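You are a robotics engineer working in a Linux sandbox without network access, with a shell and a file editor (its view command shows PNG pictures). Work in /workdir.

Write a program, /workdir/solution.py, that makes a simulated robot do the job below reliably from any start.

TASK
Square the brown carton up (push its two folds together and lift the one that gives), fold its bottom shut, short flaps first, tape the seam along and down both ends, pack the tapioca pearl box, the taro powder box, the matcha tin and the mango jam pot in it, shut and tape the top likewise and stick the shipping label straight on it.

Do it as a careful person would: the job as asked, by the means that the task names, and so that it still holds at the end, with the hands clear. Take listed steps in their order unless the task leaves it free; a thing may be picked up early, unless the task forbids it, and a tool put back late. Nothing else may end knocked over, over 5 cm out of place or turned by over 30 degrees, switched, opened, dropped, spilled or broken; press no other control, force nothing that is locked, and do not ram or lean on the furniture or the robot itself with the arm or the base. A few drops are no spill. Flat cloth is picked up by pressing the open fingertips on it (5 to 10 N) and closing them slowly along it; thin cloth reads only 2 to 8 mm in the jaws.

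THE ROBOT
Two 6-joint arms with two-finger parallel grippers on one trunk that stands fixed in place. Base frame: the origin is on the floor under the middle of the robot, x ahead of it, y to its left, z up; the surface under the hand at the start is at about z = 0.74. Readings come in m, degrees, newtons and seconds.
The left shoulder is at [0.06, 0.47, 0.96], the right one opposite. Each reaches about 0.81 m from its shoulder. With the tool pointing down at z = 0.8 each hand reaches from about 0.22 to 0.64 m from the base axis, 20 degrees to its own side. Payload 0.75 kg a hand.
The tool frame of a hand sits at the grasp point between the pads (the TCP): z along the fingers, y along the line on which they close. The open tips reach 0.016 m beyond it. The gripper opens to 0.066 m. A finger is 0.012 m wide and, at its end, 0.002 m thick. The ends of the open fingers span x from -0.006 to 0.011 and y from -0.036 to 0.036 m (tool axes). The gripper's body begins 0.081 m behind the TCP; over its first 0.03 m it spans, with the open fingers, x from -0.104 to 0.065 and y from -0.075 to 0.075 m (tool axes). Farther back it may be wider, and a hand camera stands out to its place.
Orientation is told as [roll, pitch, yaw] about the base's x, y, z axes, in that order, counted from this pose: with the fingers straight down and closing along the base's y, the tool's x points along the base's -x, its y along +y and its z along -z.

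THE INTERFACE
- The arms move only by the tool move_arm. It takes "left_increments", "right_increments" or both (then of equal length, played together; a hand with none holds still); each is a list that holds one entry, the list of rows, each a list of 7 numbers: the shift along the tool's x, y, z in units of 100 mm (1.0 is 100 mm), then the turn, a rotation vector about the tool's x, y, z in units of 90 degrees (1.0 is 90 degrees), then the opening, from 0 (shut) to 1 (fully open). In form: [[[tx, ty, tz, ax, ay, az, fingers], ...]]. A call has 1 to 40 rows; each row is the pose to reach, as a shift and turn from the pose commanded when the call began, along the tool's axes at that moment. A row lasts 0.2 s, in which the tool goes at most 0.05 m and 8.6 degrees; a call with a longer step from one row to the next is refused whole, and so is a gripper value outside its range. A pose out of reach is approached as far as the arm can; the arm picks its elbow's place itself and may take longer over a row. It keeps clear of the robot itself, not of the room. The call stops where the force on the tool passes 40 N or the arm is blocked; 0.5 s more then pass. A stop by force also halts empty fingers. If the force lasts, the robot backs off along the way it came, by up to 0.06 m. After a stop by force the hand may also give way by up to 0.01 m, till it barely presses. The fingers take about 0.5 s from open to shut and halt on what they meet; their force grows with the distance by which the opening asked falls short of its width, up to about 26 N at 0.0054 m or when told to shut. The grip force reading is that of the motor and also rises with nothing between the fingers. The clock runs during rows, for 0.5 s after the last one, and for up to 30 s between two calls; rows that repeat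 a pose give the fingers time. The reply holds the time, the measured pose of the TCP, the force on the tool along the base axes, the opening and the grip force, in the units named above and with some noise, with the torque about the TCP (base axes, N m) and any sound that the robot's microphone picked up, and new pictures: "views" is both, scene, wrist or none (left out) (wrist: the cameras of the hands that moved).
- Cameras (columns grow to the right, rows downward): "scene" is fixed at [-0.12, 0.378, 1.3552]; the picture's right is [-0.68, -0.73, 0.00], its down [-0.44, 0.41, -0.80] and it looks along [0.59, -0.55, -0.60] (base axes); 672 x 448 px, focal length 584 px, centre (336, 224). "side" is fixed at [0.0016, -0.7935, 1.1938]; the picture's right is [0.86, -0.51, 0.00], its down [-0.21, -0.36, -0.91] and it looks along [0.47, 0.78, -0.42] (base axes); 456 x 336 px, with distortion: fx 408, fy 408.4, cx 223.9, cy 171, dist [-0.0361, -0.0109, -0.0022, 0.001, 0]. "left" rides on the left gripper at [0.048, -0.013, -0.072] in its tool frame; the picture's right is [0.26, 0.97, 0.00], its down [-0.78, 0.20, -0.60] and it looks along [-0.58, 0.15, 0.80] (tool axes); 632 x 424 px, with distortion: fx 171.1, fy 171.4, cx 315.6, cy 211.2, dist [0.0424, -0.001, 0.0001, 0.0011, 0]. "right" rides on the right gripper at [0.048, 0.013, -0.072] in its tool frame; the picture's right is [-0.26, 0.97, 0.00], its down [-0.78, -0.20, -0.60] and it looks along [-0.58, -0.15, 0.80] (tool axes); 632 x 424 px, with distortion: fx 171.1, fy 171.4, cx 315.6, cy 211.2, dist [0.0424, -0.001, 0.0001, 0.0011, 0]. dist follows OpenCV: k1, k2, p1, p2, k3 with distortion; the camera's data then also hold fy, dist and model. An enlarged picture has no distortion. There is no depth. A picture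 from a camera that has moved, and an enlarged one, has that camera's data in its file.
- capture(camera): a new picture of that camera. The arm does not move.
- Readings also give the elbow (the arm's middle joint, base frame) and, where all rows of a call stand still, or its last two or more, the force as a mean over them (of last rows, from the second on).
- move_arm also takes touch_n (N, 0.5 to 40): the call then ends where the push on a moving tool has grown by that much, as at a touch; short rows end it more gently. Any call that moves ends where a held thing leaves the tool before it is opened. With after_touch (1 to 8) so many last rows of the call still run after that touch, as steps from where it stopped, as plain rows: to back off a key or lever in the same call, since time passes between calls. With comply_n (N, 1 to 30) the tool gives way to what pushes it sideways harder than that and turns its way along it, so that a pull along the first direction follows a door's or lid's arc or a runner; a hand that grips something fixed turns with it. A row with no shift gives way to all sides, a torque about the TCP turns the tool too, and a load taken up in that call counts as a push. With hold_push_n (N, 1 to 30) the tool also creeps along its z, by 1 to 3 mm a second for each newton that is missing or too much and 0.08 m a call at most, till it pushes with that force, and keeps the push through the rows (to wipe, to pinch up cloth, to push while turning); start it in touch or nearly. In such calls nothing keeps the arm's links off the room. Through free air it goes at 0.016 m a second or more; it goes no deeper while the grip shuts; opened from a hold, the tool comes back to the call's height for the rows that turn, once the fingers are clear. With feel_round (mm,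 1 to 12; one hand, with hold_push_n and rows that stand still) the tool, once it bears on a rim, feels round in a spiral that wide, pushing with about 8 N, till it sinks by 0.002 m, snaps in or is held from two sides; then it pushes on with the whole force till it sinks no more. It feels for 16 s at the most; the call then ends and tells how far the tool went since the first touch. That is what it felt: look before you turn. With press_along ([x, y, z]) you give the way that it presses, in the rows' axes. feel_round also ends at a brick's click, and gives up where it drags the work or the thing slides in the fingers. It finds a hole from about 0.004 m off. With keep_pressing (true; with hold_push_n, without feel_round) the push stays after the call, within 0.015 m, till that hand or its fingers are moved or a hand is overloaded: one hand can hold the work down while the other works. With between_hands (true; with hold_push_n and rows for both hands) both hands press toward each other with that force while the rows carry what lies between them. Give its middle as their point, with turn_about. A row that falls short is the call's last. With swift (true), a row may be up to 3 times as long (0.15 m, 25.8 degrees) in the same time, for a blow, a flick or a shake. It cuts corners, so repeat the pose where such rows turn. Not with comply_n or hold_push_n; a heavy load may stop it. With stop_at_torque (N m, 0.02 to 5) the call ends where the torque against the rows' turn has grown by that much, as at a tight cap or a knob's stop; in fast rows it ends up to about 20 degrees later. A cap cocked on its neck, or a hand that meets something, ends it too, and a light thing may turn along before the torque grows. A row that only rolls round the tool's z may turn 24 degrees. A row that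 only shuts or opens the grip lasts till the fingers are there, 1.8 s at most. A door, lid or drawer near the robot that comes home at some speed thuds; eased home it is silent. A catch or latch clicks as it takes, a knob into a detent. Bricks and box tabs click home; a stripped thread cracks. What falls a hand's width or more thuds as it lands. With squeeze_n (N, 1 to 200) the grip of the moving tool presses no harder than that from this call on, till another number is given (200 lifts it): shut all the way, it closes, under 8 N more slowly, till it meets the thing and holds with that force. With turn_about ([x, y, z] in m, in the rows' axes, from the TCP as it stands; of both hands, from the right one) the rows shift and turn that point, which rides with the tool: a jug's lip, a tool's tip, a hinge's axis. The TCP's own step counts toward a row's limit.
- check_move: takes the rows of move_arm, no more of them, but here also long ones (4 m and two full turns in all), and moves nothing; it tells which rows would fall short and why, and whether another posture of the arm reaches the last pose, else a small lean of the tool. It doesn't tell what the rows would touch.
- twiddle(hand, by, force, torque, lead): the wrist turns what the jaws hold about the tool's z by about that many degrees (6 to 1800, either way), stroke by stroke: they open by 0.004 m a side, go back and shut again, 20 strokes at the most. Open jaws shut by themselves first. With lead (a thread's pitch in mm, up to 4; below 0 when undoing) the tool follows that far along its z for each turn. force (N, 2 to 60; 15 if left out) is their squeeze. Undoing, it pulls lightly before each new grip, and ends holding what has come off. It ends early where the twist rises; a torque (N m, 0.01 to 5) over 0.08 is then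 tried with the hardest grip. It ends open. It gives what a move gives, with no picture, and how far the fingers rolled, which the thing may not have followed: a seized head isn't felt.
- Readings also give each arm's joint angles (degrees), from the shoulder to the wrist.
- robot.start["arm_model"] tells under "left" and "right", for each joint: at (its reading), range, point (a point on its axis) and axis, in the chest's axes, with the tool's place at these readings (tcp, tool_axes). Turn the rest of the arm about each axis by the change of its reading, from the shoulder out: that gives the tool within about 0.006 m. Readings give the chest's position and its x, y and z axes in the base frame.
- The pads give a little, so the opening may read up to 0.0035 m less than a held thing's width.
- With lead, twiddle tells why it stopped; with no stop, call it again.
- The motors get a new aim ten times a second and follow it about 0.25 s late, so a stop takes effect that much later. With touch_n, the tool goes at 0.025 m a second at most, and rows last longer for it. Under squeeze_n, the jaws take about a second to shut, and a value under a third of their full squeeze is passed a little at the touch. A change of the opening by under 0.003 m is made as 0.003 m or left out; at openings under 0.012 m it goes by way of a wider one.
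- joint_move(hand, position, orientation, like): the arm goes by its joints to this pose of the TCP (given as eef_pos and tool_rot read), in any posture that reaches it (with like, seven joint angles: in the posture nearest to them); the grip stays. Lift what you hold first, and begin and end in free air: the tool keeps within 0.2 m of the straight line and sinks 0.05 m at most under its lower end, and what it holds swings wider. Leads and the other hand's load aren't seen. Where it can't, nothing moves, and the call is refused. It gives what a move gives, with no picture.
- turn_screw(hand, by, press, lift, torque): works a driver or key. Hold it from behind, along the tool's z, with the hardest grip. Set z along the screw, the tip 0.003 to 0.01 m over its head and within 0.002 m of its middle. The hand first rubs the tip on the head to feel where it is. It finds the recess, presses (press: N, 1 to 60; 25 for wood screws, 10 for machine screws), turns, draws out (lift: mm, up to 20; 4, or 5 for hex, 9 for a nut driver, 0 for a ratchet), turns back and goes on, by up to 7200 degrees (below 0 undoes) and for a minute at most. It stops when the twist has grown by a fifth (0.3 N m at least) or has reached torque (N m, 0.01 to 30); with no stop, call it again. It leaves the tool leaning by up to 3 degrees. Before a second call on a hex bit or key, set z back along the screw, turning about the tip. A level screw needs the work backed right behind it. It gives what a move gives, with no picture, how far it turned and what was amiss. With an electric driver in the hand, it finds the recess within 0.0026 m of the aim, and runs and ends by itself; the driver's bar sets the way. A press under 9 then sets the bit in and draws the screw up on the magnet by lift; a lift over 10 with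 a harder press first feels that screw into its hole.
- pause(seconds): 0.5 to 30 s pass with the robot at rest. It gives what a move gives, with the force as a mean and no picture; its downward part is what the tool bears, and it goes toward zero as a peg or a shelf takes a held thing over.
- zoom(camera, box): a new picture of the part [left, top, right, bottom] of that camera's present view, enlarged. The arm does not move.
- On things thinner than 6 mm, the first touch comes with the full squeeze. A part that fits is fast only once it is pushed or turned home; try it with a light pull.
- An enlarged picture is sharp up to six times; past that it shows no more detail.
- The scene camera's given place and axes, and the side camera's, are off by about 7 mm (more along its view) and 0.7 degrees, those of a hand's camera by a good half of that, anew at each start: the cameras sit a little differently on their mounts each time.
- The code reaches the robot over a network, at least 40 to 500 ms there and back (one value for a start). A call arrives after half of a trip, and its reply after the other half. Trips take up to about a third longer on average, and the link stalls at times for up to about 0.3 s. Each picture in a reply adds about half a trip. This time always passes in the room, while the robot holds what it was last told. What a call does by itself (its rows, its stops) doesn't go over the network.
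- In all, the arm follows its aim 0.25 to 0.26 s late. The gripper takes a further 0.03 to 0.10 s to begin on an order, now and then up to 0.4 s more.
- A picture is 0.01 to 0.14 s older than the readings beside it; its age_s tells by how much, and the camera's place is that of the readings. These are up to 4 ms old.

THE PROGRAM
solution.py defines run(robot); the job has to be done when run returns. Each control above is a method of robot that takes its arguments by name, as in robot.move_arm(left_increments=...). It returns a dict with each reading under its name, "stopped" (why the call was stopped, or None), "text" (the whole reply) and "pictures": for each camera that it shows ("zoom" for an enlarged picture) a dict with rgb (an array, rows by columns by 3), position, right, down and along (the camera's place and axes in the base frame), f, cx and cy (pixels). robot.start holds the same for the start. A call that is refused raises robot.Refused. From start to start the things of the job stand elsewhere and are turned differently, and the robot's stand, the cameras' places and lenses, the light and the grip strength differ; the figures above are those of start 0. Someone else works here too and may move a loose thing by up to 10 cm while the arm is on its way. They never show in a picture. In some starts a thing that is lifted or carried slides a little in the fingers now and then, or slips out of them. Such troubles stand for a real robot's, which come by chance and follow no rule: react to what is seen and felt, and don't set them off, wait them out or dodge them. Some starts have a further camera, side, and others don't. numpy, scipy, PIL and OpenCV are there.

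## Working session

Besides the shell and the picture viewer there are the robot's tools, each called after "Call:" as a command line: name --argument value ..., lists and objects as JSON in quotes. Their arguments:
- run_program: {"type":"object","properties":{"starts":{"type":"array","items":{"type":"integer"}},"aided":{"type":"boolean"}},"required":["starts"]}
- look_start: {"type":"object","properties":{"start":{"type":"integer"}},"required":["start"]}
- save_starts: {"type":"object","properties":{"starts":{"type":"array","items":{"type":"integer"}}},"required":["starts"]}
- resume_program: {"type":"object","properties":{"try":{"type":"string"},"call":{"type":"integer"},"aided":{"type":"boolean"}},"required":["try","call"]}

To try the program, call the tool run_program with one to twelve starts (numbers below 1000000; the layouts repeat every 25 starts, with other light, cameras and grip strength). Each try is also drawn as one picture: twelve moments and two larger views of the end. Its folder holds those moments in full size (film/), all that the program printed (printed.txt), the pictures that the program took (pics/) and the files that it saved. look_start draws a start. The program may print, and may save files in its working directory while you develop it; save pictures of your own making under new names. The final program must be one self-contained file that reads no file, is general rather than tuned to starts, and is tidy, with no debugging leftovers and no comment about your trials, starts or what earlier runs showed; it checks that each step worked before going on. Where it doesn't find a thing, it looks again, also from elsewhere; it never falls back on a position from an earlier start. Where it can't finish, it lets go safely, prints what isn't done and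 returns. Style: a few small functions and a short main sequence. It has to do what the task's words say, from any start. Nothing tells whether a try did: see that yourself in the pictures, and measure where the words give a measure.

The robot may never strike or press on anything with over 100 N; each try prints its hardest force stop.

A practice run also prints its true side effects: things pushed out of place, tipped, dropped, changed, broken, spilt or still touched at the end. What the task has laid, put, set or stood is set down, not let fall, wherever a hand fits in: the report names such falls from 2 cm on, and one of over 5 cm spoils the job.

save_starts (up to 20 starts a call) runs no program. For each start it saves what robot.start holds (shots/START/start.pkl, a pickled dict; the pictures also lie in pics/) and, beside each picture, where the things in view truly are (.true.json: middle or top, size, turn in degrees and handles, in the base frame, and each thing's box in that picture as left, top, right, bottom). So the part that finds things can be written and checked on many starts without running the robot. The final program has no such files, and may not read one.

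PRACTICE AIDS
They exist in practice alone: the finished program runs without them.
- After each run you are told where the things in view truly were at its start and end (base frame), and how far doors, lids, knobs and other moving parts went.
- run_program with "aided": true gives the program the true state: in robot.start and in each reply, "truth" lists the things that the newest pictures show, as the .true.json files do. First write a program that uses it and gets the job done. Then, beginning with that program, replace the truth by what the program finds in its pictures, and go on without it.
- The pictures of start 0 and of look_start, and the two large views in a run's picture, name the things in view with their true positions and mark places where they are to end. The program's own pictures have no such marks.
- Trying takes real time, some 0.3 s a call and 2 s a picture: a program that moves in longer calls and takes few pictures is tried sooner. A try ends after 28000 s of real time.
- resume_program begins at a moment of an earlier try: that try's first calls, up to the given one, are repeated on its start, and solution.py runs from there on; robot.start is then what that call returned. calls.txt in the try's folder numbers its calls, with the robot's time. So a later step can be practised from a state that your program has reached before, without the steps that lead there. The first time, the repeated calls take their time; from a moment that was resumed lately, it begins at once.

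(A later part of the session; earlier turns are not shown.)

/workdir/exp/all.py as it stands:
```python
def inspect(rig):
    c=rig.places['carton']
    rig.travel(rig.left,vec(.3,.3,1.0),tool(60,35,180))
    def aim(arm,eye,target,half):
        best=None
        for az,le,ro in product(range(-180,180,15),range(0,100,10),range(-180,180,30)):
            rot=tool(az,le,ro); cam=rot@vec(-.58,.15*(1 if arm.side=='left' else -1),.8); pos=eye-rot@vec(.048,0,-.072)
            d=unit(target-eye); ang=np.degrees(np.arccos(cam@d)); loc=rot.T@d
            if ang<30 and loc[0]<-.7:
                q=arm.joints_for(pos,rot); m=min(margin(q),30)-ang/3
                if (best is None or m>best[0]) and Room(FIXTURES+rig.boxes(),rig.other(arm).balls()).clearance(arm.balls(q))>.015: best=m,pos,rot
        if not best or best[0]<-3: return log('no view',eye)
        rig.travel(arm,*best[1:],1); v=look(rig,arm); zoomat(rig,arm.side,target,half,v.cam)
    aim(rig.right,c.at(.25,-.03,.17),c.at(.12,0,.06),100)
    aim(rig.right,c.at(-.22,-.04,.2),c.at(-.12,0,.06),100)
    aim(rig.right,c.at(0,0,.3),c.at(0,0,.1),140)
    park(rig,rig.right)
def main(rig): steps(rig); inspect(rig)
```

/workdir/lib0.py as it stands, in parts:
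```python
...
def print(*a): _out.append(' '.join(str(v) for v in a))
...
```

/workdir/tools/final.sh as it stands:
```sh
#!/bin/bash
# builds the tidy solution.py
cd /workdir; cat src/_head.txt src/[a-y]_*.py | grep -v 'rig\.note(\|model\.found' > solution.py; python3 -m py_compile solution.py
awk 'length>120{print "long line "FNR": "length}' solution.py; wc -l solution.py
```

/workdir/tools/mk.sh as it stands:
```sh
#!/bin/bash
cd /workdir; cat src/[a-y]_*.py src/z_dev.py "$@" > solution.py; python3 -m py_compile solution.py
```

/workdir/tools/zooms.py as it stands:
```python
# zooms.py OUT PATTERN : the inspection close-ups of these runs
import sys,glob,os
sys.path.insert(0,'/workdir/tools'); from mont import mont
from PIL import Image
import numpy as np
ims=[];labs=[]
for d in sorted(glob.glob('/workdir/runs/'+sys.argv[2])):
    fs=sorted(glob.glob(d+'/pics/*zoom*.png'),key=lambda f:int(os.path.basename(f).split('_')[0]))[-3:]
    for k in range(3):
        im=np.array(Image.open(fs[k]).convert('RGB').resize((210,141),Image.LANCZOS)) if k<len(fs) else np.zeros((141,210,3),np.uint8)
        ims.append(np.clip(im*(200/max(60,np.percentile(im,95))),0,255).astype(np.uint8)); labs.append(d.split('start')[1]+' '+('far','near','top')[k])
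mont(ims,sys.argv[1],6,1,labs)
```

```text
truly, at the start (base frame, m): brown carton middle [0.44, -0.105, 0.742], turned -90.0 degrees; tapioca pearl box middle [0.352, 0.228, 0.76], turned 178.0 degrees; brown carton inside top [0.395, -0.105, 0.828], turned -90.0 degrees; taro powder box middle [0.408, 0.086, 0.758], turned -107.0 degrees; matcha tin middle [0.305, 0.124, 0.76], turned 27.0 degrees; mango jam pot middle [0.485, 0.246, 0.76], turned -111.0 degrees; shipping label middle [0.605, 0.14, 0.815], turned -90.0 degrees; brown carton left bottom flap middle [0.35, -0.07, 0.749], turned to 0.0 degrees (shut 90.0, open 0.0); label feeder middle [0.631, 0.14, 0.777], turned -90.0 degrees; brown carton front bottom flap middle [0.346, -0.105, 0.742], turned to 0.0 degrees (shut 90.0, open 0.0); brown carton left wall middle [0.44, -0.07, 0.749], turned to 2.0 degrees (shut 90.0, open 0.0); brown carton back bottom flap middle [0.346, -0.275, 0.752], turned to 0.0 degrees (shut 90.0, open 0.0); brown carton left top flap middle [0.53, -0.07, 0.749], turned to 0.0 degrees (shut 90.0, open 0.0); brown carton right bottom flap middle [0.35, -0.31, 0.745], turned to -0.0 degrees (shut 90.0, open 0.0); brown carton back wall middle [0.44, -0.275, 0.752], turned to 178.0 degrees (shut 90.0, open 0.0); brown carton front top flap middle [0.534, -0.105, 0.742], turned to 0.0 degrees (shut 90.0, open 0.0)
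truly, at the end (base frame, m): brown carton middle [0.411, -0.087, 0.792], turned -44.0 degrees; tapioca pearl box middle [0.421, -0.16, 0.767], turned -43.0 degrees; brown carton inside top [0.351, -0.149, 0.748], turned -44.0 degrees; taro powder box middle [0.364, -0.215, 0.765], turned 135.0 degrees; matcha tin middle [0.344, -0.071, 0.768], turned 122.0 degrees; mango jam pot middle [0.285, -0.135, 0.768], turned 22.0 degrees; shipping label middle [0.38, -0.12, 0.845], turned -135.0 degrees; brown carton right top flap middle [0.407, -0.203, 0.839], turned to 90.0 degrees (shut 90.0, open 0.0); brown carton back top flap middle [0.32, -0.18, 0.843], turned to 90.1 degrees (shut 90.0, open 0.0); red tape gun middle [0.463, -0.517, 0.769], turned 10.0 degrees; brown carton right wall middle [0.438, -0.233, 0.792], turned to 90.1 degrees (shut 90.0, open 0.0); brown carton back wall middle [0.29, -0.211, 0.792], turned to 89.9 degrees (shut 90.0, open 0.0); brown carton front top flap middle [0.381, -0.118, 0.843], turned to 90.3 degrees (shut 90.0, open 0.0); brown carton left top flap middle [0.294, -0.095, 0.839], turned to 90.0 degrees (shut 90.0, open 0.0); label feeder middle [0.63, 0.14, 0.777], turned -90.0 degrees; brown carton back bottom flap middle [0.32, -0.18, 0.742], turned to 90.0 degrees (shut 90.0, open 0.0)
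truly, parts that move: brown carton left bottom flap turns from 90 (shut) to 0 (open) degrees: 0 at the start, -0.1 to 139.1 on the way, 89.7 at the end; brown carton front bottom flap turns from 90 (shut) to 0 (open) degrees: 0 at the start, -7.4 to 90.5 on the way, 90 at the end; brown carton left wall turns from 90 (shut) to 0 (open) degrees: 2 at the start, 2 to 135 on the way, 90.1 at the end; brown carton back bottom flap turns from 90 (shut) to 0 (open) degrees: 0 at the start, -2.9 to 90.5 on the way, 90 at the end; brown carton left top flap turns from 90 (shut) to 0 (open) degrees: 0 at the start, -0.5 to 125.4 on the way, 90 at the end; brown carton right bottom flap turns from 90 (shut) to 0 (open) degrees: -0 at the start, -0.8 to 140 on the way, 89.7 at the end; brown carton back wall turns from 90 (shut) to 0 (open) degrees: 178 at the start, 45 to 178 on the way, 89.9 at the end; brown carton front top flap turns from 90 (shut) to 0 (open) degrees: 0 at the start, -5.4 to 90.3 on the way, 90.3 at the end
Trying again: the carton does not open.
Trying again: the tapioca pearl box is not where it was.
The carton is packed, taped and labelled.

start 418: the program ran to its end; ended at 1568 s after 660 calls; force stops 0; side effects: none; picture: runs/121_start418/film.png
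truly, at the start (base frame, m): brown carton middle [0.482, -0.193, 0.742], turned -65.0 degrees; tapioca pearl box middle [0.314, 0.137, 0.76], turned 133.0 degrees; brown carton inside top [0.442, -0.212, 0.828], turned -65.0 degrees; taro powder box middle [0.342, 0.005, 0.758], turned -86.0 degrees; matcha tin middle [0.445, 0.007, 0.76], turned 104.0 degrees; mango jam pot middle [0.442, 0.172, 0.76], turned -87.0 degrees; shipping label middle [0.602, 0.049, 0.815], turned -74.0 degrees; brown carton front bottom flap middle [0.397, -0.233, 0.742], turned to 0.0 degrees (shut 90.0, open 0.0); brown carton left bottom flap middle [0.386, -0.199, 0.749], turned to 0.0 degrees (shut 90.0, open 0.0); brown carton back bottom flap middle [0.468, -0.387, 0.752], turned to 0.0 degrees (shut 90.0, open 0.0); brown carton left wall middle [0.468, -0.162, 0.749], turned to 2.0 degrees (shut 90.0, open 0.0); brown carton back wall middle [0.553, -0.348, 0.752], turned to 178.0 degrees (shut 90.0, open 0.0); brown carton right bottom flap middle [0.486, -0.417, 0.745], turned to -0.0 degrees (shut 90.0, open 0.0); brown carton left top flap middle [0.55, -0.124, 0.749], turned to 0.0 degrees (shut 90.0, open 0.0); brown carton front top flap middle [0.568, -0.154, 0.742], turned to 0.0 degrees (shut 90.0, open 0.0); brown carton back top flap middle [0.638, -0.309, 0.752], turned to 0.0 degrees (shut 90.0, open 0.0)
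truly, at the end (base frame, m): brown carton middle [0.405, -0.078, 0.792], turned -43.0 degrees; tapioca pearl box middle [0.416, -0.151, 0.767], turned -44.0 degrees; brown carton inside top [0.346, -0.141, 0.748], turned -43.0 degrees; taro powder box middle [0.358, -0.208, 0.765], turned -45.0 degrees; matcha tin middle [0.339, -0.067, 0.768], turned -130.0 degrees; mango jam pot middle [0.279, -0.126, 0.768], turned -1.0 degrees; shipping label middle [0.378, -0.11, 0.845], turned -135.0 degrees; brown carton right top flap middle [0.403, -0.196, 0.839], turned to 90.0 degrees (shut 90.0, open 0.0); brown carton back top flap middle [0.317, -0.174, 0.843], turned to 90.0 degrees (shut 90.0, open 0.0); brown carton right wall middle [0.435, -0.225, 0.792], turned to 89.3 degrees (shut 90.0, open 0.0); brown carton back wall middle [0.288, -0.205, 0.792], turned to 90.7 degrees (shut 90.0, open 0.0); brown carton front top flap middle [0.376, -0.109, 0.843], turned to 90.3 degrees (shut 90.0, open 0.0); red tape gun middle [0.539, -0.55, 0.769], turned 13.0 degrees; brown carton left top flap middle [0.29, -0.087, 0.839], turned to 90.0 degrees (shut 90.0, open 0.0); brown carton back bottom flap middle [0.317, -0.174, 0.742], turned to 90.0 degrees (shut 90.0, open 0.0); brown carton left wall middle [0.258, -0.058, 0.792], turned to 89.3 degrees (shut 90.0, open 0.0)
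truly, parts that move: brown carton front bottom flap turns from 90 (shut) to 0 (open) degrees: 0 at the start, -7.1 to 90.4 on the way, 90 at the end; brown carton left bottom flap turns from 90 (shut) to 0 (open) degrees: 0 at the start, 0 to 139.2 on the way, 89.7 at the end; brown carton back bottom flap turns from 90 (shut) to 0 (open) degrees: 0 at the start, -4.2 to 90.5 on the way, 90 at the end; brown carton left wall turns from 90 (shut) to 0 (open) degrees: 2 at the start, 2 to 135 on the way, 89.3 at the end; brown carton back wall turns from 90 (shut) to 0 (open) degrees: 178 at the start, 45 to 178 on the way, 90.7 at the end; brown carton right bottom flap turns from 90 (shut) to 0 (open) degrees: -0 at the start, -1.2 to 142 on the way, 89.7 at the end; brown carton left top flap turns from 90 (shut) to 0 (open) degrees: 0 at the start, -0.1 to 125.5 on the way, 90 at the end; brown carton front top flap turns from 90 (shut) to 0 (open) degrees: 0 at the start, -4.9 to 90.3 on the way, 90.3 at the end
The carton is packed, taped and labelled.

start 421: the program ran to its end; ended at 1570 s after 636 calls; force stops 0; side effects: none; picture: runs/121_start421/film.png
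truly, at the start (base frame, m): brown carton middle [0.44, -0.055, 0.742], turned -90.0 degrees; tapioca pearl box middle [0.486, 0.232, 0.76], turned 38.0 degrees; brown carton inside top [0.395, -0.055, 0.828], turned -90.0 degrees; taro powder box middle [0.477, 0.341, 0.758], turned 94.0 degrees; matcha tin middle [0.516, 0.12, 0.76], turned 89.0 degrees; mango jam pot middle [0.383, 0.266, 0.76], turned -119.0 degrees; shipping label middle [0.605, 0.19, 0.815], turned -90.0 degrees; brown carton front bottom flap middle [0.346, -0.055, 0.742], turned to 0.0 degrees (shut 90.0, open 0.0); brown carton left bottom flap middle [0.35, -0.02, 0.749], turned to 0.0 degrees (shut 90.0, open 0.0); brown carton back bottom flap middle [0.346, -0.225, 0.752], turned to 0.0 degrees (shut 90.0, open 0.0); brown carton left wall middle [0.44, -0.02, 0.749], turned to 2.0 degrees (shut 90.0, open 0.0); brown carton back wall middle [0.44, -0.225, 0.752], turned to 178.0 degrees (shut 90.0, open 0.0); brown carton right bottom flap middle [0.35, -0.26, 0.745], turned to -0.0 degrees (shut 90.0, open 0.0); brown carton right wall middle [0.44, -0.26, 0.745], turned to 2.0 degrees (shut 90.0, open 0.0); brown carton left top flap middle [0.53, -0.02, 0.749], turned to 0.0 degrees (shut 90.0, open 0.0); brown carton front top flap middle [0.534, -0.055, 0.742], turned to 0.0 degrees (shut 90.0, open 0.0)
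truly, at the end (base frame, m): brown carton middle [0.408, -0.072, 0.792], turned -38.0 degrees; tapioca pearl box middle [0.423, -0.149, 0.767], turned 140.0 degrees; brown carton inside top [0.354, -0.14, 0.748], turned -38.0 degrees; taro powder box middle [0.37, -0.207, 0.765], turned -40.0 degrees; matcha tin middle [0.338, -0.069, 0.768], turned -174.0 degrees; mango jam pot middle [0.286, -0.133, 0.768], turned 66.0 degrees; shipping label middle [0.38, -0.108, 0.846], turned -129.0 degrees; brown carton right top flap middle [0.415, -0.188, 0.839], turned to 90.0 degrees (shut 90.0, open 0.0); red tape gun middle [0.467, -0.468, 0.769], turned 9.0 degrees; brown carton back top flap middle [0.326, -0.173, 0.843], turned to 90.1 degrees (shut 90.0, open 0.0); brown carton back wall middle [0.299, -0.207, 0.792], turned to 89.7 degrees (shut 90.0, open 0.0); brown carton right wall middle [0.449, -0.215, 0.792], turned to 90.3 degrees (shut 90.0, open 0.0); brown carton front top flap middle [0.381, -0.106, 0.843], turned to 90.3 degrees (shut 90.0, open 0.0); label feeder middle [0.631, 0.19, 0.777], turned -90.0 degrees; brown carton left top flap middle [0.292, -0.091, 0.839], turned to 90.0 degrees (shut 90.0, open 0.0); brown carton back bottom flap middle [0.326, -0.173, 0.742], turned to 90.0 degrees (shut 90.0, open 0.0)
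truly, parts that move: brown carton front bottom flap turns from 90 (shut) to 0 (open) degrees: 0 at the start, -8.1 to 90.5 on the way, 90 at the end; brown carton left bottom flap turns from 90 (shut) to 0 (open) degrees: 0 at the start, -0.6 to 142.1 on the way, 89.7 at the end; brown carton back bottom flap turns from 90 (shut) to 0 (open) degrees: 0 at the start, -4.4 to 90.5 on the way, 90 at the end; brown carton left wall turns from 90 (shut) to 0 (open) degrees: 2 at the start, 2 to 135 on the way, 90.3 at the end; brown carton back wall turns from 90 (shut) to 0 (open) degrees: 178 at the start, 45 to 178 on the way, 89.7 at the end; brown carton right bottom flap turns from 90 (shut) to 0 (open) degrees: -0 at the start, -0 to 138.2 on the way, 89.7 at the end; brown carton right wall turns from 90 (shut) to 0 (open) degrees: 2 at the start, 2 to 135 on the way, 90.3 at the end; brown carton left top flap turns from 90 (shut) to 0 (open) degrees: 0 at the start, 0 to 125.5 on the way, 90 at the end
The carton is packed, taped and labelled.

start 423: the program ran to its end; ended at 1472 s after 636 calls; force stops 0; side effects: none; picture: runs/121_start423/film.png
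truly, at the start (base frame, m): brown carton middle [0.417, -0.135, 0.742], turned -77.0 degrees; tapioca pearl box middle [0.376, 0.078, 0.76], turned -114.0 degrees; brown carton inside top [0.374, -0.145, 0.828], turned -77.0 degrees; taro powder box middle [0.374, 0.218, 0.758], turned 95.0 degrees; matcha tin middle [0.482, 0.099, 0.76], turned -141.0 degrees; mango jam pot middle [0.487, 0.215, 0.76], turned -33.0 degrees; shipping label middle [0.619, 0.131, 0.815], turned -66.0 degrees; water globe middle [0.36, 0.79, 0.789], turned -90.0 degrees; brown carton left bottom flap middle [0.321, -0.121, 0.749], turned to 0.0 degrees (shut 90.0, open 0.0); brown carton front bottom flap middle [0.326, -0.156, 0.742], turned to 0.0 degrees (shut 90.0, open 0.0); brown carton left wall middle [0.409, -0.101, 0.749], turned to 2.0 degrees (shut 90.0, open 0.0); coffee cylinder middle [0.34, 0.905, 0.787], turned -90.0 degrees; brown carton back bottom flap middle [0.365, -0.322, 0.752], turned to 0.0 degrees (shut 90.0, open 0.0); brown carton left top flap middle [0.496, -0.08, 0.749], turned to 0.0 degrees (shut 90.0, open 0.0); globe lid middle [0.49, 0.8, 0.748], turned -90.0 degrees; brown carton back wall middle [0.456, -0.3, 0.752], turned to 178.0 degrees (shut 90.0, open 0.0)
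truly, at the end (base frame, m): brown carton middle [0.401, -0.075, 0.792], turned -38.0 degrees; tapioca pearl box middle [0.418, -0.149, 0.767], turned 140.0 degrees; brown carton inside top [0.348, -0.144, 0.748], turned -38.0 degrees; taro powder box middle [0.367, -0.21, 0.765], turned -39.0 degrees; matcha tin middle [0.333, -0.072, 0.768], turned -51.0 degrees; mango jam pot middle [0.281, -0.139, 0.768], turned 63.0 degrees; shipping label middle [0.375, -0.108, 0.845], turned -130.0 degrees; red tape gun middle [0.435, -0.496, 0.769], turned 1.0 degrees; brown carton right top flap middle [0.41, -0.192, 0.839], turned to 90.0 degrees (shut 90.0, open 0.0); brown carton back top flap middle [0.321, -0.178, 0.843], turned to 90.1 degrees (shut 90.0, open 0.0); brown carton back wall middle [0.295, -0.212, 0.792], turned to 90.0 degrees (shut 90.0, open 0.0); brown carton right wall middle [0.444, -0.218, 0.792], turned to 90.0 degrees (shut 90.0, open 0.0); brown carton front top flap middle [0.375, -0.109, 0.843], turned to 90.3 degrees (shut 90.0, open 0.0); brown carton right bottom flap middle [0.41, -0.192, 0.745], turned to 89.7 degrees (shut 90.0, open 0.0); brown carton left top flap middle [0.286, -0.095, 0.839], turned to 90.0 degrees (shut 90.0, open 0.0); brown carton back bottom flap middle [0.321, -0.178, 0.742], turned to 90.0 degrees (shut 90.0, open 0.0)
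truly, parts that move: brown carton left bottom flap turns from 90 (shut) to 0 (open) degrees: 0 at the start, 0 to 139.5 on the way, 89.7 at the end; brown carton front bottom flap turns from 90 (shut) to 0 (open) degrees: 0 at the start, -8.9 to 90.5 on the way, 90 at the end; brown carton left wall turns from 90 (shut) to 0 (open) degrees: 2 at the start, 2 to 135 on the way, 90 at the end; brown carton back bottom flap turns from 90 (shut) to 0 (open) degrees: 0 at the start, -4.7 to 90.5 on the way, 90 at the end; brown carton left top flap turns from 90 (shut) to 0 (open) degrees: 0 at the start, 0 to 125.4 on the way, 90 at the end; brown carton back wall turns from 90 (shut) to 0 (open) degrees: 178 at the start, 45 to 178 on the way, 90 at the end; brown carton front top flap turns from 90 (shut) to 0 (open) degrees: 0 at the start, -5.3 to 90.3 on the way, 90.3 at the end; brown carton right bottom flap turns from 90 (shut) to 0 (open) degrees: -0 at the start, -0.1 to 138.7 on the way, 89.7 at the end
The carton is packed, taped and labelled.
```

```bash
cd /workdir; cat tools/ends.py | head -20; python3 tools/ends.py tmp/m.png $(ls -d runs/121_* | xargs -n1 basename) 2>&1 | tail -2; for s in 400 402 413 414; do echo "== $s"; grep -i "stop" runs/121_start$s/calls.txt | cut -c1-220; done; ls runs/121_start400
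```

```text
# ends.py OUT RUN... : for each run, the bottom seam, far wall, near wall and top, from the program's own pictures
exec(open('/workdir/tools/dev.py').read())
import os
from PIL import Image
sys.path.insert(0,'/workdir/tools'); from mont import mont
def pics(run):
    fs=sorted(glob.glob(f'/workdir/runs/{run}/pics/*.png'),key=lambda f:int(os.path.basename(f).split('_')[0]))
    return [f for f in fs if f.endswith(('left.png','right.png')) and '/000_' not in f]
def cam(f):
    c=json.load(open(f.replace('.png','.json')))
    for k in('position','right','down','along'): c[k]=np.array(c[k])
    return c
def virtual(f,target,half,size=240):
    c=loadpic(f); d=target-c['position']; a=unit(d); r=unit(np.cross(a,Z)); u=np.cross(a,r)
    g=np.linspace(-half,half,size); P=target+g[None,:,None]*r+g[:,None,None]*u*.8
    im=cv2.remap(c['rgb'],project(c,P).astype(np.float32),None,cv2.INTER_CUBIC); im=cv2.resize(im,(size,int(size*.8)))
    k=200/max(60,np.percentile(im,97)); return np.clip(im*k,0,255).astype(np.uint8)
def best(fs,target,normal):
    def merit(f):
        c=cam(f); d=c['position']-target; u,v=project(c,target)
== 400
== 402
== 413
== 414
calls.txt
film
film.png
pics
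printed.txt
solution.py
```

View /workdir/tmp/m.png

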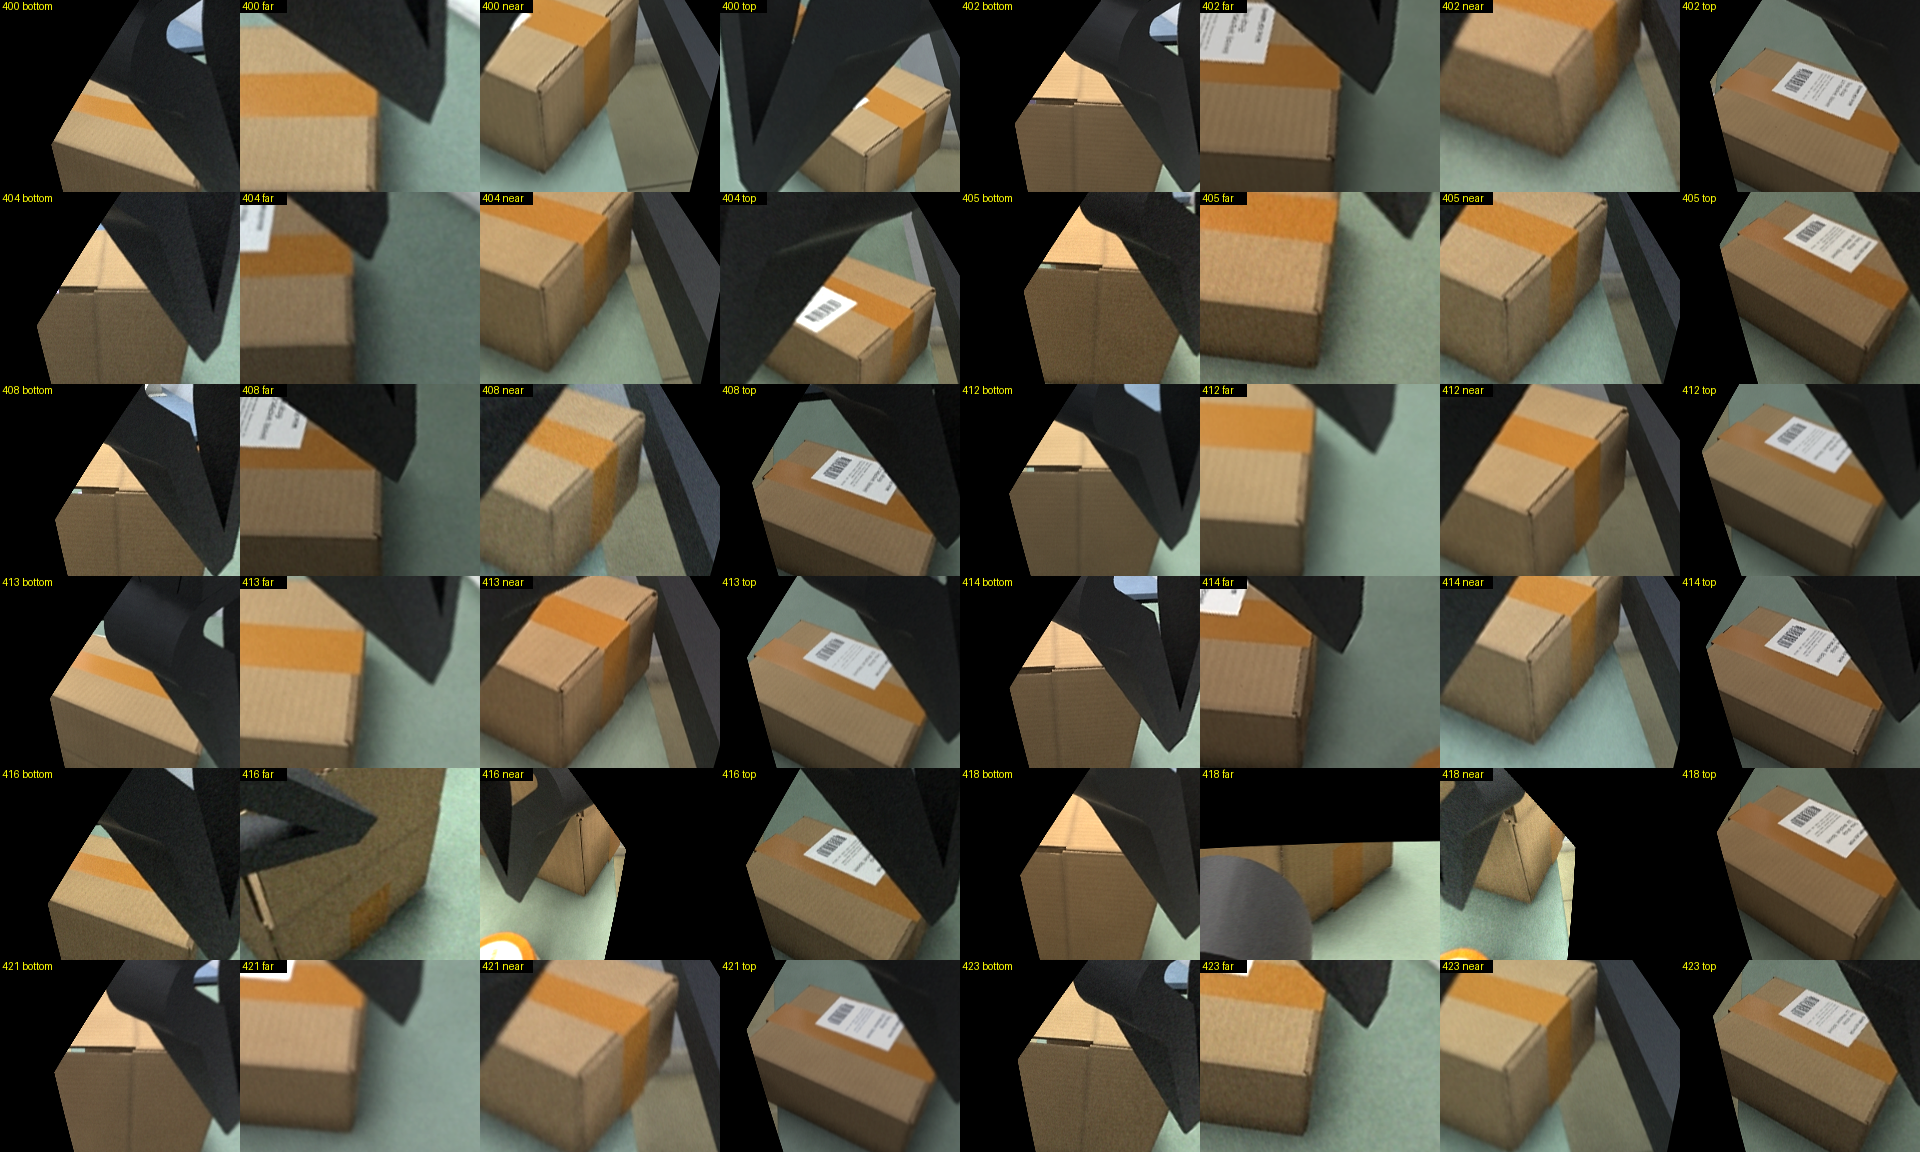

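```bash
cd /workdir && python3 tools/zooms.py tmp/z.png '118_*' 2>&1 | tail -1; python3 - <<'E'
import re
for s in (414,400,413,402,416):
    L=[l.split() for l in open(f'/workdir/runs/121_start{s}/calls.txt') if l[0].isdigit()]
    # long pauses mark the stages; tours mark retries
    out=[]; prev=0
    for i,l in enumerate(L):
        t=float(l[1])
        if l[3]=='pause' and t-prev>11: out.append(f'P{l[0]}')
        if l[3]=='joint_move': out.append(f'J{l[0]}')
        prev=t
    print(s,' '.join(out), len(L))
E
```

```text
414 P111 P146 J183 J201 P237 P247 P654 P664 789
400 P111 P146 P183 P193 J482 J523 P618 P628 753
413 P111 P146 P177 P187 J259 J298 J410 J425 P617 P627 752
402 P111 P146 P177 P187 P502 P512 J566 J605 682
416 P212 P250 P284 P294 P685 P695 820
```

View /workdir/tmp/z.png

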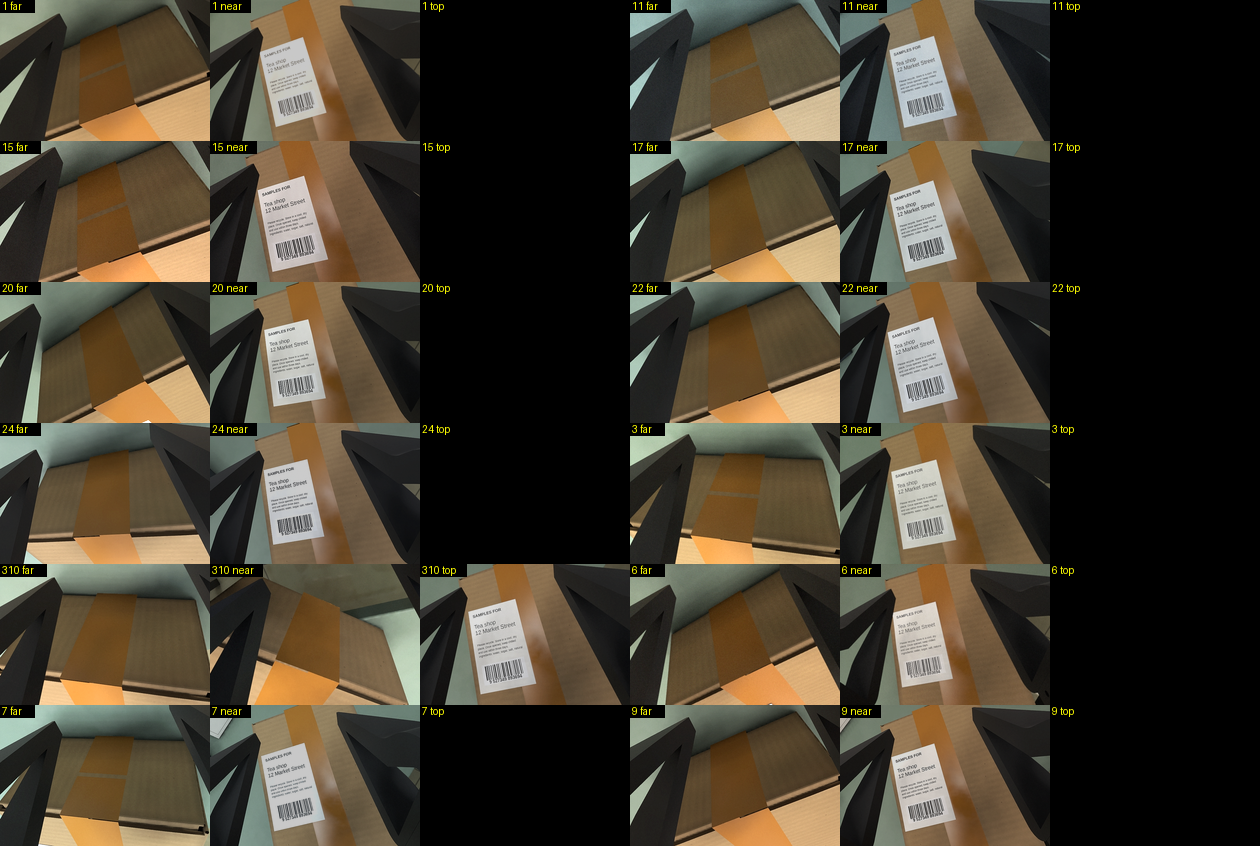

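```bash
cd /workdir && tools/mk.sh exp/all.py
```

```text
(no output)
```

Call:
run_program --starts '[414,400,416,413]' --aided true

```text
start 414: the program ran to its end; ended at 1948 s after 822 calls; force stops 1, the hardest at 40 N; side effects: none; picture: runs/122_start414/film.png
truly, at the start (base frame, m): brown carton middle [0.34, -0.072, 0.742], turned -79.0 degrees; tapioca pearl box middle [0.343, 0.202, 0.76], turned -176.0 degrees; brown carton inside top [0.296, -0.08, 0.828], turned -79.0 degrees; taro powder box middle [0.416, 0.121, 0.758], turned 164.0 degrees; matcha tin middle [0.392, 0.292, 0.76], turned 3.0 degrees; mango jam pot middle [0.489, 0.29, 0.76], turned -67.0 degrees; shipping label middle [0.548, 0.142, 0.815], turned -93.0 degrees; brown carton left wall middle [0.333, -0.037, 0.749], turned to 2.0 degrees (shut 90.0, open 0.0); brown carton left top flap middle [0.421, -0.02, 0.749], turned to 0.0 degrees (shut 90.0, open 0.0); brown carton front top flap middle [0.432, -0.054, 0.742], turned to 0.0 degrees (shut 90.0, open 0.0); brown carton left bottom flap middle [0.245, -0.054, 0.749], turned to 0.0 degrees (shut 90.0, open 0.0); brown carton front bottom flap middle [0.247, -0.089, 0.742], turned to 0.0 degrees (shut 90.0, open 0.0); brown carton back wall middle [0.371, -0.239, 0.752], turned to 178.0 degrees (shut 90.0, open 0.0); brown carton back top flap middle [0.463, -0.221, 0.752], turned to 0.0 degrees (shut 90.0, open 0.0); brown carton back bottom flap middle [0.279, -0.256, 0.752], turned to 0.0 degrees (shut 90.0, open 0.0); label feeder middle [0.574, 0.141, 0.777], turned -93.0 degrees
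truly, at the end (base frame, m): brown carton middle [0.396, -0.086, 0.792], turned -39.0 degrees; tapioca pearl box middle [0.411, -0.159, 0.767], turned 140.0 degrees; brown carton inside top [0.342, -0.153, 0.748], turned -39.0 degrees; taro powder box middle [0.355, -0.218, 0.765], turned -42.0 degrees; matcha tin middle [0.327, -0.081, 0.768], turned 116.0 degrees; mango jam pot middle [0.275, -0.145, 0.768], turned 58.0 degrees; shipping label middle [0.366, -0.118, 0.845], turned -129.0 degrees; red tape gun middle [0.433, -0.437, 0.769], turned 31.0 degrees; brown carton right top flap middle [0.403, -0.203, 0.839], turned to 90.0 degrees (shut 90.0, open 0.0); brown carton back top flap middle [0.314, -0.187, 0.843], turned to 90.0 degrees (shut 90.0, open 0.0); brown carton right wall middle [0.436, -0.23, 0.792], turned to 90.1 degrees (shut 90.0, open 0.0); brown carton back wall middle [0.287, -0.221, 0.792], turned to 89.9 degrees (shut 90.0, open 0.0); brown carton front top flap middle [0.369, -0.12, 0.843], turned to 90.3 degrees (shut 90.0, open 0.0); label feeder middle [0.574, 0.141, 0.777], turned -93.0 degrees; brown carton left top flap middle [0.28, -0.104, 0.839], turned to 90.0 degrees (shut 90.0, open 0.0); brown carton back bottom flap middle [0.314, -0.187, 0.742], turned to 90.0 degrees (shut 90.0, open 0.0)
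truly, parts that move: brown carton left wall turns from 90 (shut) to 0 (open) degrees: 2 at the start, 2 to 135 on the way, 90.1 at the end; brown carton left top flap turns from 90 (shut) to 0 (open) degrees: 0 at the start, -0.4 to 125.4 on the way, 90 at the end; brown carton front top flap turns from 90 (shut) to 0 (open) degrees: 0 at the start, -4.3 to 90.3 on the way, 90.3 at the end; brown carton left bottom flap turns from 90 (shut) to 0 (open) degrees: 0 at the start, -1 to 137.9 on the way, 89.7 at the end; brown carton front bottom flap turns from 90 (shut) to 0 (open) degrees: 0 at the start, -7.4 to 90.4 on the way, 90 at the end; brown carton back wall turns from 90 (shut) to 0 (open) degrees: 178 at the start, 45 to 178 on the way, 89.9 at the end; brown carton back top flap turns from 90 (shut) to 0 (open) degrees: 0 at the start, -6 to 90.3 on the way, 90 at the end; brown carton back bottom flap turns from 90 (shut) to 0 (open) degrees: 0 at the start, -4.5 to 90.4 on the way, 90 at the end
Trying again: an arm was stopped.
Trying again: an arm was stopped.
Trying again: the mango jam pot is not where it was.

start 400: the program ran to its end; ended at 1514 s after 668 calls; force stops 0; side effects: none; picture: runs/122_start400/film.png
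truly, at the start (base frame, m): brown carton middle [0.405, -0.149, 0.742], turned -87.0 degrees; tapioca pearl box middle [0.348, 0.185, 0.76], turned 176.0 degrees; brown carton inside top [0.361, -0.152, 0.828], turned -87.0 degrees; taro powder box middle [0.477, 0.175, 0.758], turned 81.0 degrees; matcha tin middle [0.469, 0.06, 0.76], turned -174.0 degrees; mango jam pot middle [0.37, 0.072, 0.76], turned -117.0 degrees; shipping label middle [0.625, 0.129, 0.815], turned -71.0 degrees; brown carton left bottom flap middle [0.313, -0.119, 0.749], turned to 0.0 degrees (shut 90.0, open 0.0); brown carton front bottom flap middle [0.311, -0.155, 0.742], turned to 0.0 degrees (shut 90.0, open 0.0); brown carton left wall middle [0.403, -0.114, 0.749], turned to 2.0 degrees (shut 90.0, open 0.0); brown carton back bottom flap middle [0.321, -0.324, 0.752], turned to 0.0 degrees (shut 90.0, open 0.0); brown carton left top flap middle [0.493, -0.109, 0.749], turned to 0.0 degrees (shut 90.0, open 0.0); brown carton front top flap middle [0.499, -0.144, 0.742], turned to 0.0 degrees (shut 90.0, open 0.0); brown carton back wall middle [0.415, -0.319, 0.752], turned to 178.0 degrees (shut 90.0, open 0.0); brown carton right bottom flap middle [0.327, -0.359, 0.745], turned to -0.0 degrees (shut 90.0, open 0.0); label feeder middle [0.649, 0.137, 0.777], turned -71.0 degrees
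truly, at the end (base frame, m): brown carton middle [0.407, -0.088, 0.792], turned -40.0 degrees; tapioca pearl box middle [0.422, -0.159, 0.767], turned -42.0 degrees; brown carton inside top [0.352, -0.155, 0.748], turned -40.0 degrees; taro powder box middle [0.366, -0.22, 0.765], turned -41.0 degrees; matcha tin middle [0.34, -0.079, 0.768], turned -116.0 degrees; mango jam pot middle [0.285, -0.148, 0.768], turned -22.0 degrees; shipping label middle [0.378, -0.121, 0.845], turned -132.0 degrees; brown carton right top flap middle [0.412, -0.205, 0.839], turned to 90.0 degrees (shut 90.0, open 0.0); brown carton back top flap middle [0.323, -0.188, 0.843], turned to 90.1 degrees (shut 90.0, open 0.0); brown carton right wall middle [0.445, -0.232, 0.792], turned to 90.2 degrees (shut 90.0, open 0.0); brown carton back wall middle [0.296, -0.221, 0.792], turned to 89.8 degrees (shut 90.0, open 0.0); red tape gun middle [0.48, -0.556, 0.769], turned 11.0 degrees; brown carton front top flap middle [0.379, -0.121, 0.843], turned to 90.3 degrees (shut 90.0, open 0.0); brown carton left top flap middle [0.29, -0.105, 0.839], turned to 90.0 degrees (shut 90.0, open 0.0); brown carton back bottom flap middle [0.323, -0.188, 0.742], turned to 90.0 degrees (shut 90.0, open 0.0); brown carton left wall middle [0.257, -0.077, 0.792], turned to 90.2 degrees (shut 90.0, open 0.0)
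truly, parts that move: brown carton left bottom flap turns from 90 (shut) to 0 (open) degrees: 0 at the start, -0.4 to 139.1 on the way, 89.7 at the end; brown carton front bottom flap turns from 90 (shut) to 0 (open) degrees: 0 at the start, -7.9 to 90.5 on the way, 90 at the end; brown carton left wall turns from 90 (shut) to 0 (open) degrees: 2 at the start, 2 to 135 on the way, 90.2 at the end; brown carton back bottom flap turns from 90 (shut) to 0 (open) degrees: 0 at the start, -4.6 to 90.5 on the way, 90 at the end; brown carton left top flap turns from 90 (shut) to 0 (open) degrees: 0 at the start, 0 to 125.4 on the way, 90 at the end; brown carton front top flap turns from 90 (shut) to 0 (open) degrees: 0 at the start, -5.1 to 90.3 on the way, 90.3 at the end; brown carton back wall turns from 90 (shut) to 0 (open) degrees: 178 at the start, 45 to 178 on the way, 89.8 at the end; brown carton right bottom flap turns from 90 (shut) to 0 (open) degrees: -0 at the start, -0 to 138.6 on the way, 89.7 at the end

start 416: the program ran to its end; ended at 1609 s after 725 calls; force stops 0; side effects: none; picture: runs/122_start416/film.png
truly, at the start (base frame, m): brown carton middle [0.44, -0.105, 0.742], turned -90.0 degrees; tapioca pearl box middle [0.352, 0.228, 0.76], turned 178.0 degrees; brown carton inside top [0.395, -0.105, 0.828], turned -90.0 degrees; taro powder box middle [0.408, 0.086, 0.758], turned -107.0 degrees; matcha tin middle [0.305, 0.124, 0.76], turned 27.0 degrees; mango jam pot middle [0.485, 0.246, 0.76], turned -111.0 degrees; shipping label middle [0.605, 0.14, 0.815], turned -90.0 degrees; brown carton left bottom flap middle [0.35, -0.07, 0.749], turned to 0.0 degrees (shut 90.0, open 0.0); label feeder middle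 [0.631, 0.14, 0.777], turned -90.0 degrees; brown carton front bottom flap middle [0.346, -0.105, 0.742], turned to 0.0 degrees (shut 90.0, open 0.0); brown carton left wall middle [0.44, -0.07, 0.749], turned to 2.0 degrees (shut 90.0, open 0.0); brown carton back bottom flap middle [0.346, -0.275, 0.752], turned to 0.0 degrees (shut 90.0, open 0.0); brown carton left top flap middle [0.53, -0.07, 0.749], turned to 0.0 degrees (shut 90.0, open 0.0); brown carton right bottom flap middle [0.35, -0.31, 0.745], turned to -0.0 degrees (shut 90.0, open 0.0); brown carton back wall middle [0.44, -0.275, 0.752], turned to 178.0 degrees (shut 90.0, open 0.0); brown carton front top flap middle [0.534, -0.105, 0.742], turned to 0.0 degrees (shut 90.0, open 0.0)
truly, at the end (base frame, m): brown carton middle [0.408, -0.081, 0.792], turned -42.0 degrees; tapioca pearl box middle [0.422, -0.155, 0.767], turned -41.0 degrees; brown carton inside top [0.351, -0.146, 0.748], turned -42.0 degrees; taro powder box middle [0.369, -0.212, 0.765], turned 138.0 degrees; matcha tin middle [0.337, -0.073, 0.768], turned -151.0 degrees; mango jam pot middle [0.284, -0.135, 0.768], turned 24.0 degrees; shipping label middle [0.378, -0.116, 0.846], turned -133.0 degrees; brown carton right top flap middle [0.41, -0.198, 0.839], turned to 90.0 degrees (shut 90.0, open 0.0); brown carton back top flap middle [0.322, -0.179, 0.843], turned to 90.0 degrees (shut 90.0, open 0.0); red tape gun middle [0.465, -0.518, 0.769], turned 9.0 degrees; brown carton right wall middle [0.442, -0.227, 0.792], turned to 89.9 degrees (shut 90.0, open 0.0); brown carton back wall middle [0.293, -0.211, 0.792], turned to 90.1 degrees (shut 90.0, open 0.0); brown carton front top flap middle [0.38, -0.113, 0.843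], turned to 90.3 degrees (shut 90.0, open 0.0); brown carton left top flap middle [0.292, -0.094, 0.839], turned to 90.0 degrees (shut 90.0, open 0.0); brown carton back bottom flap middle [0.322, -0.179, 0.742], turned to 90.0 degrees (shut 90.0, open 0.0); brown carton left wall middle [0.26, -0.065, 0.792], turned to 89.9 degrees (shut 90.0, open 0.0)
truly, parts that move: brown carton left bottom flap turns from 90 (shut) to 0 (open) degrees: 0 at the start, 0 to 140.4 on the way, 89.7 at the end; brown carton front bottom flap turns from 90 (shut) to 0 (open) degrees: 0 at the start, -8.1 to 90.4 on the way, 90 at the end; brown carton left wall turns from 90 (shut) to 0 (open) degrees: 2 at the start, 2 to 135 on the way, 89.9 at the end; brown carton back bottom flap turns from 90 (shut) to 0 (open) degrees: 0 at the start, -4.4 to 90.5 on the way, 90 at the end; brown carton left top flap turns from 90 (shut) to 0 (open) degrees: 0 at the start, 0 to 125.4 on the way, 90 at the end; brown carton right bottom flap turns from 90 (shut) to 0 (open) degrees: -0 at the start, -0.4 to 139.1 on the way, 89.7 at the end; brown carton back wall turns from 90 (shut) to 0 (open) degrees: 178 at the start, 45 to 178 on the way, 90.1 at the end; brown carton front top flap turns from 90 (shut) to 0 (open) degrees: 0 at the start, -5.6 to 90.3 on the way, 90.3 at the end
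Trying again: the tapioca pearl box is not where it was.

start 413: the program ran to its end; ended at 1572 s after 658 calls; force stops 0; side effects: none; picture: runs/122_start413/film.png
truly, at the start (base frame, m): brown carton middle [0.467, -0.066, 0.742], turned -79.0 degrees; tapioca pearl box middle [0.327, 0.265, 0.76], turned 156.0 degrees; brown carton inside top [0.423, -0.075, 0.828], turned -79.0 degrees; taro powder box middle [0.317, 0.115, 0.758], turned -103.0 degrees; matcha tin middle [0.434, 0.184, 0.76], turned -80.0 degrees; mango jam pot middle [0.532, 0.28, 0.76], turned 70.0 degrees; shipping label middle [0.54, 0.155, 0.815], turned -103.0 degrees; brown carton left bottom flap middle [0.372, -0.049, 0.749], turned to 0.0 degrees (shut 90.0, open 0.0); brown carton front bottom flap middle [0.375, -0.084, 0.742], turned to 0.0 degrees (shut 90.0, open 0.0); brown carton left wall middle [0.461, -0.032, 0.749], turned to 2.0 degrees (shut 90.0, open 0.0); brown carton back bottom flap middle [0.407, -0.251, 0.752], turned to 0.0 degrees (shut 90.0, open 0.0); brown carton back wall middle [0.499, -0.233, 0.752], turned to 178.0 degrees (shut 90.0, open 0.0); brown carton left top flap middle [0.549, -0.015, 0.749], turned to 0.0 degrees (shut 90.0, open 0.0); brown carton right bottom flap middle [0.417, -0.284, 0.745], turned to -0.0 degrees (shut 90.0, open 0.0); brown carton front top flap middle [0.559, -0.049, 0.742], turned to 0.0 degrees (shut 90.0, open 0.0); brown carton right wall middle [0.506, -0.268, 0.745], turned to 2.0 degrees (shut 90.0, open 0.0)
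truly, at the end (base frame, m): brown carton middle [0.406, -0.081, 0.792], turned -42.0 degrees; tapioca pearl box middle [0.418, -0.153, 0.767], turned -43.0 degrees; brown carton inside top [0.349, -0.146, 0.748], turned -42.0 degrees; taro powder box middle [0.366, -0.211, 0.765], turned 137.0 degrees; matcha tin middle [0.336, -0.071, 0.768], turned 30.0 degrees; mango jam pot middle [0.279, -0.137, 0.768], turned -167.0 degrees; shipping label middle [0.376, -0.113, 0.845], turned -133.0 degrees; brown carton right top flap middle [0.407, -0.198, 0.839], turned to 90.0 degrees (shut 90.0, open 0.0); red tape gun middle [0.422, -0.514, 0.769], turned -13.0 degrees; brown carton back top flap middle [0.319, -0.178, 0.843], turned to 90.1 degrees (shut 90.0, open 0.0); brown carton right wall middle [0.439, -0.227, 0.792], turned to 90.2 degrees (shut 90.0, open 0.0); brown carton back wall middle [0.29, -0.21, 0.792], turned to 89.8 degrees (shut 90.0, open 0.0); brown carton front top flap middle [0.378, -0.113, 0.843], turned to 90.3 degrees (shut 90.0, open 0.0); label feeder middle [0.565, 0.149, 0.777], turned -104.0 degrees; brown carton left top flap middle [0.289, -0.094, 0.839], turned to 90.0 degrees (shut 90.0, open 0.0); brown carton back bottom flap middle [0.319, -0.178, 0.742], turned to 90.0 degrees (shut 90.0, open 0.0)
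truly, parts that move: brown carton left bottom flap turns from 90 (shut) to 0 (open) degrees: 0 at the start, 0 to 136.6 on the way, 89.7 at the end; brown carton front bottom flap turns from 90 (shut) to 0 (open) degrees: 0 at the start, -7.4 to 90.4 on the way, 90 at the end; brown carton left wall turns from 90 (shut) to 0 (open) degrees: 2 at the start, 2 to 135 on the way, 90.2 at the end; brown carton back bottom flap turns from 90 (shut) to 0 (open) degrees: 0 at the start, -3.2 to 90.4 on the way, 90 at the end; brown carton back wall turns from 90 (shut) to 0 (open) degrees: 178 at the start, 45 to 178 on the way, 89.8 at the end; brown carton left top flap turns from 90 (shut) to 0 (open) degrees: 0 at the start, 0 to 125.4 on the way, 90 at the end; brown carton right bottom flap turns from 90 (shut) to 0 (open) degrees: -0 at the start, -0.8 to 141.4 on the way, 89.7 at the end; brown carton front top flap turns from 90 (shut) to 0 (open) degrees: 0 at the start, -4.9 to 90.3 on the way, 90.3 at the end
```

```bash
cd /workdir; head -c 200 solution.py; echo; grep -c "DEV" solution.py; grep -n "STOP\|RETRY\|== [45]\|trail" runs/122_start414/out.txt | cut -c1-230 | head -20
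```

```text
import re
from contextlib import suppress
from itertools import pairwise, product

import cv2
import numpy as np
from scipy.ndimage import (binary_closing, binary_opening, distance_transform_edt, gaus
1
20:== 4 square_up at call 127
23:== 5 fold_short at call 160
25:[173] trail 7.3
26:[174] trail 6.0
27:[176] STOP stopped in row 6 (right hand): the force on the tool passed its limit at 40 N (the readings are from after the < attempt fold_short fold_short_flaps fold_short_flap move
28:[176] RETRY Failed('an arm was stopped')
35:[233] trail 1.7
36:[234] trail 2.1
37:[243] trail 1.5
38:[244] trail 1.5
68:[452] STOP stopped in row 4 (right hand): the held thing left the tool; the commanded pose is now the measured one < pack fetch pick go move
69:[452] RETRY Failed('an arm was stopped')
90:[579] RETRY Failed('the mango jam pot is not where it was')
99:[673] trail 3.7
100:[674] trail 3.3
101:[683] trail 4.3
102:[684] trail 2.3
```

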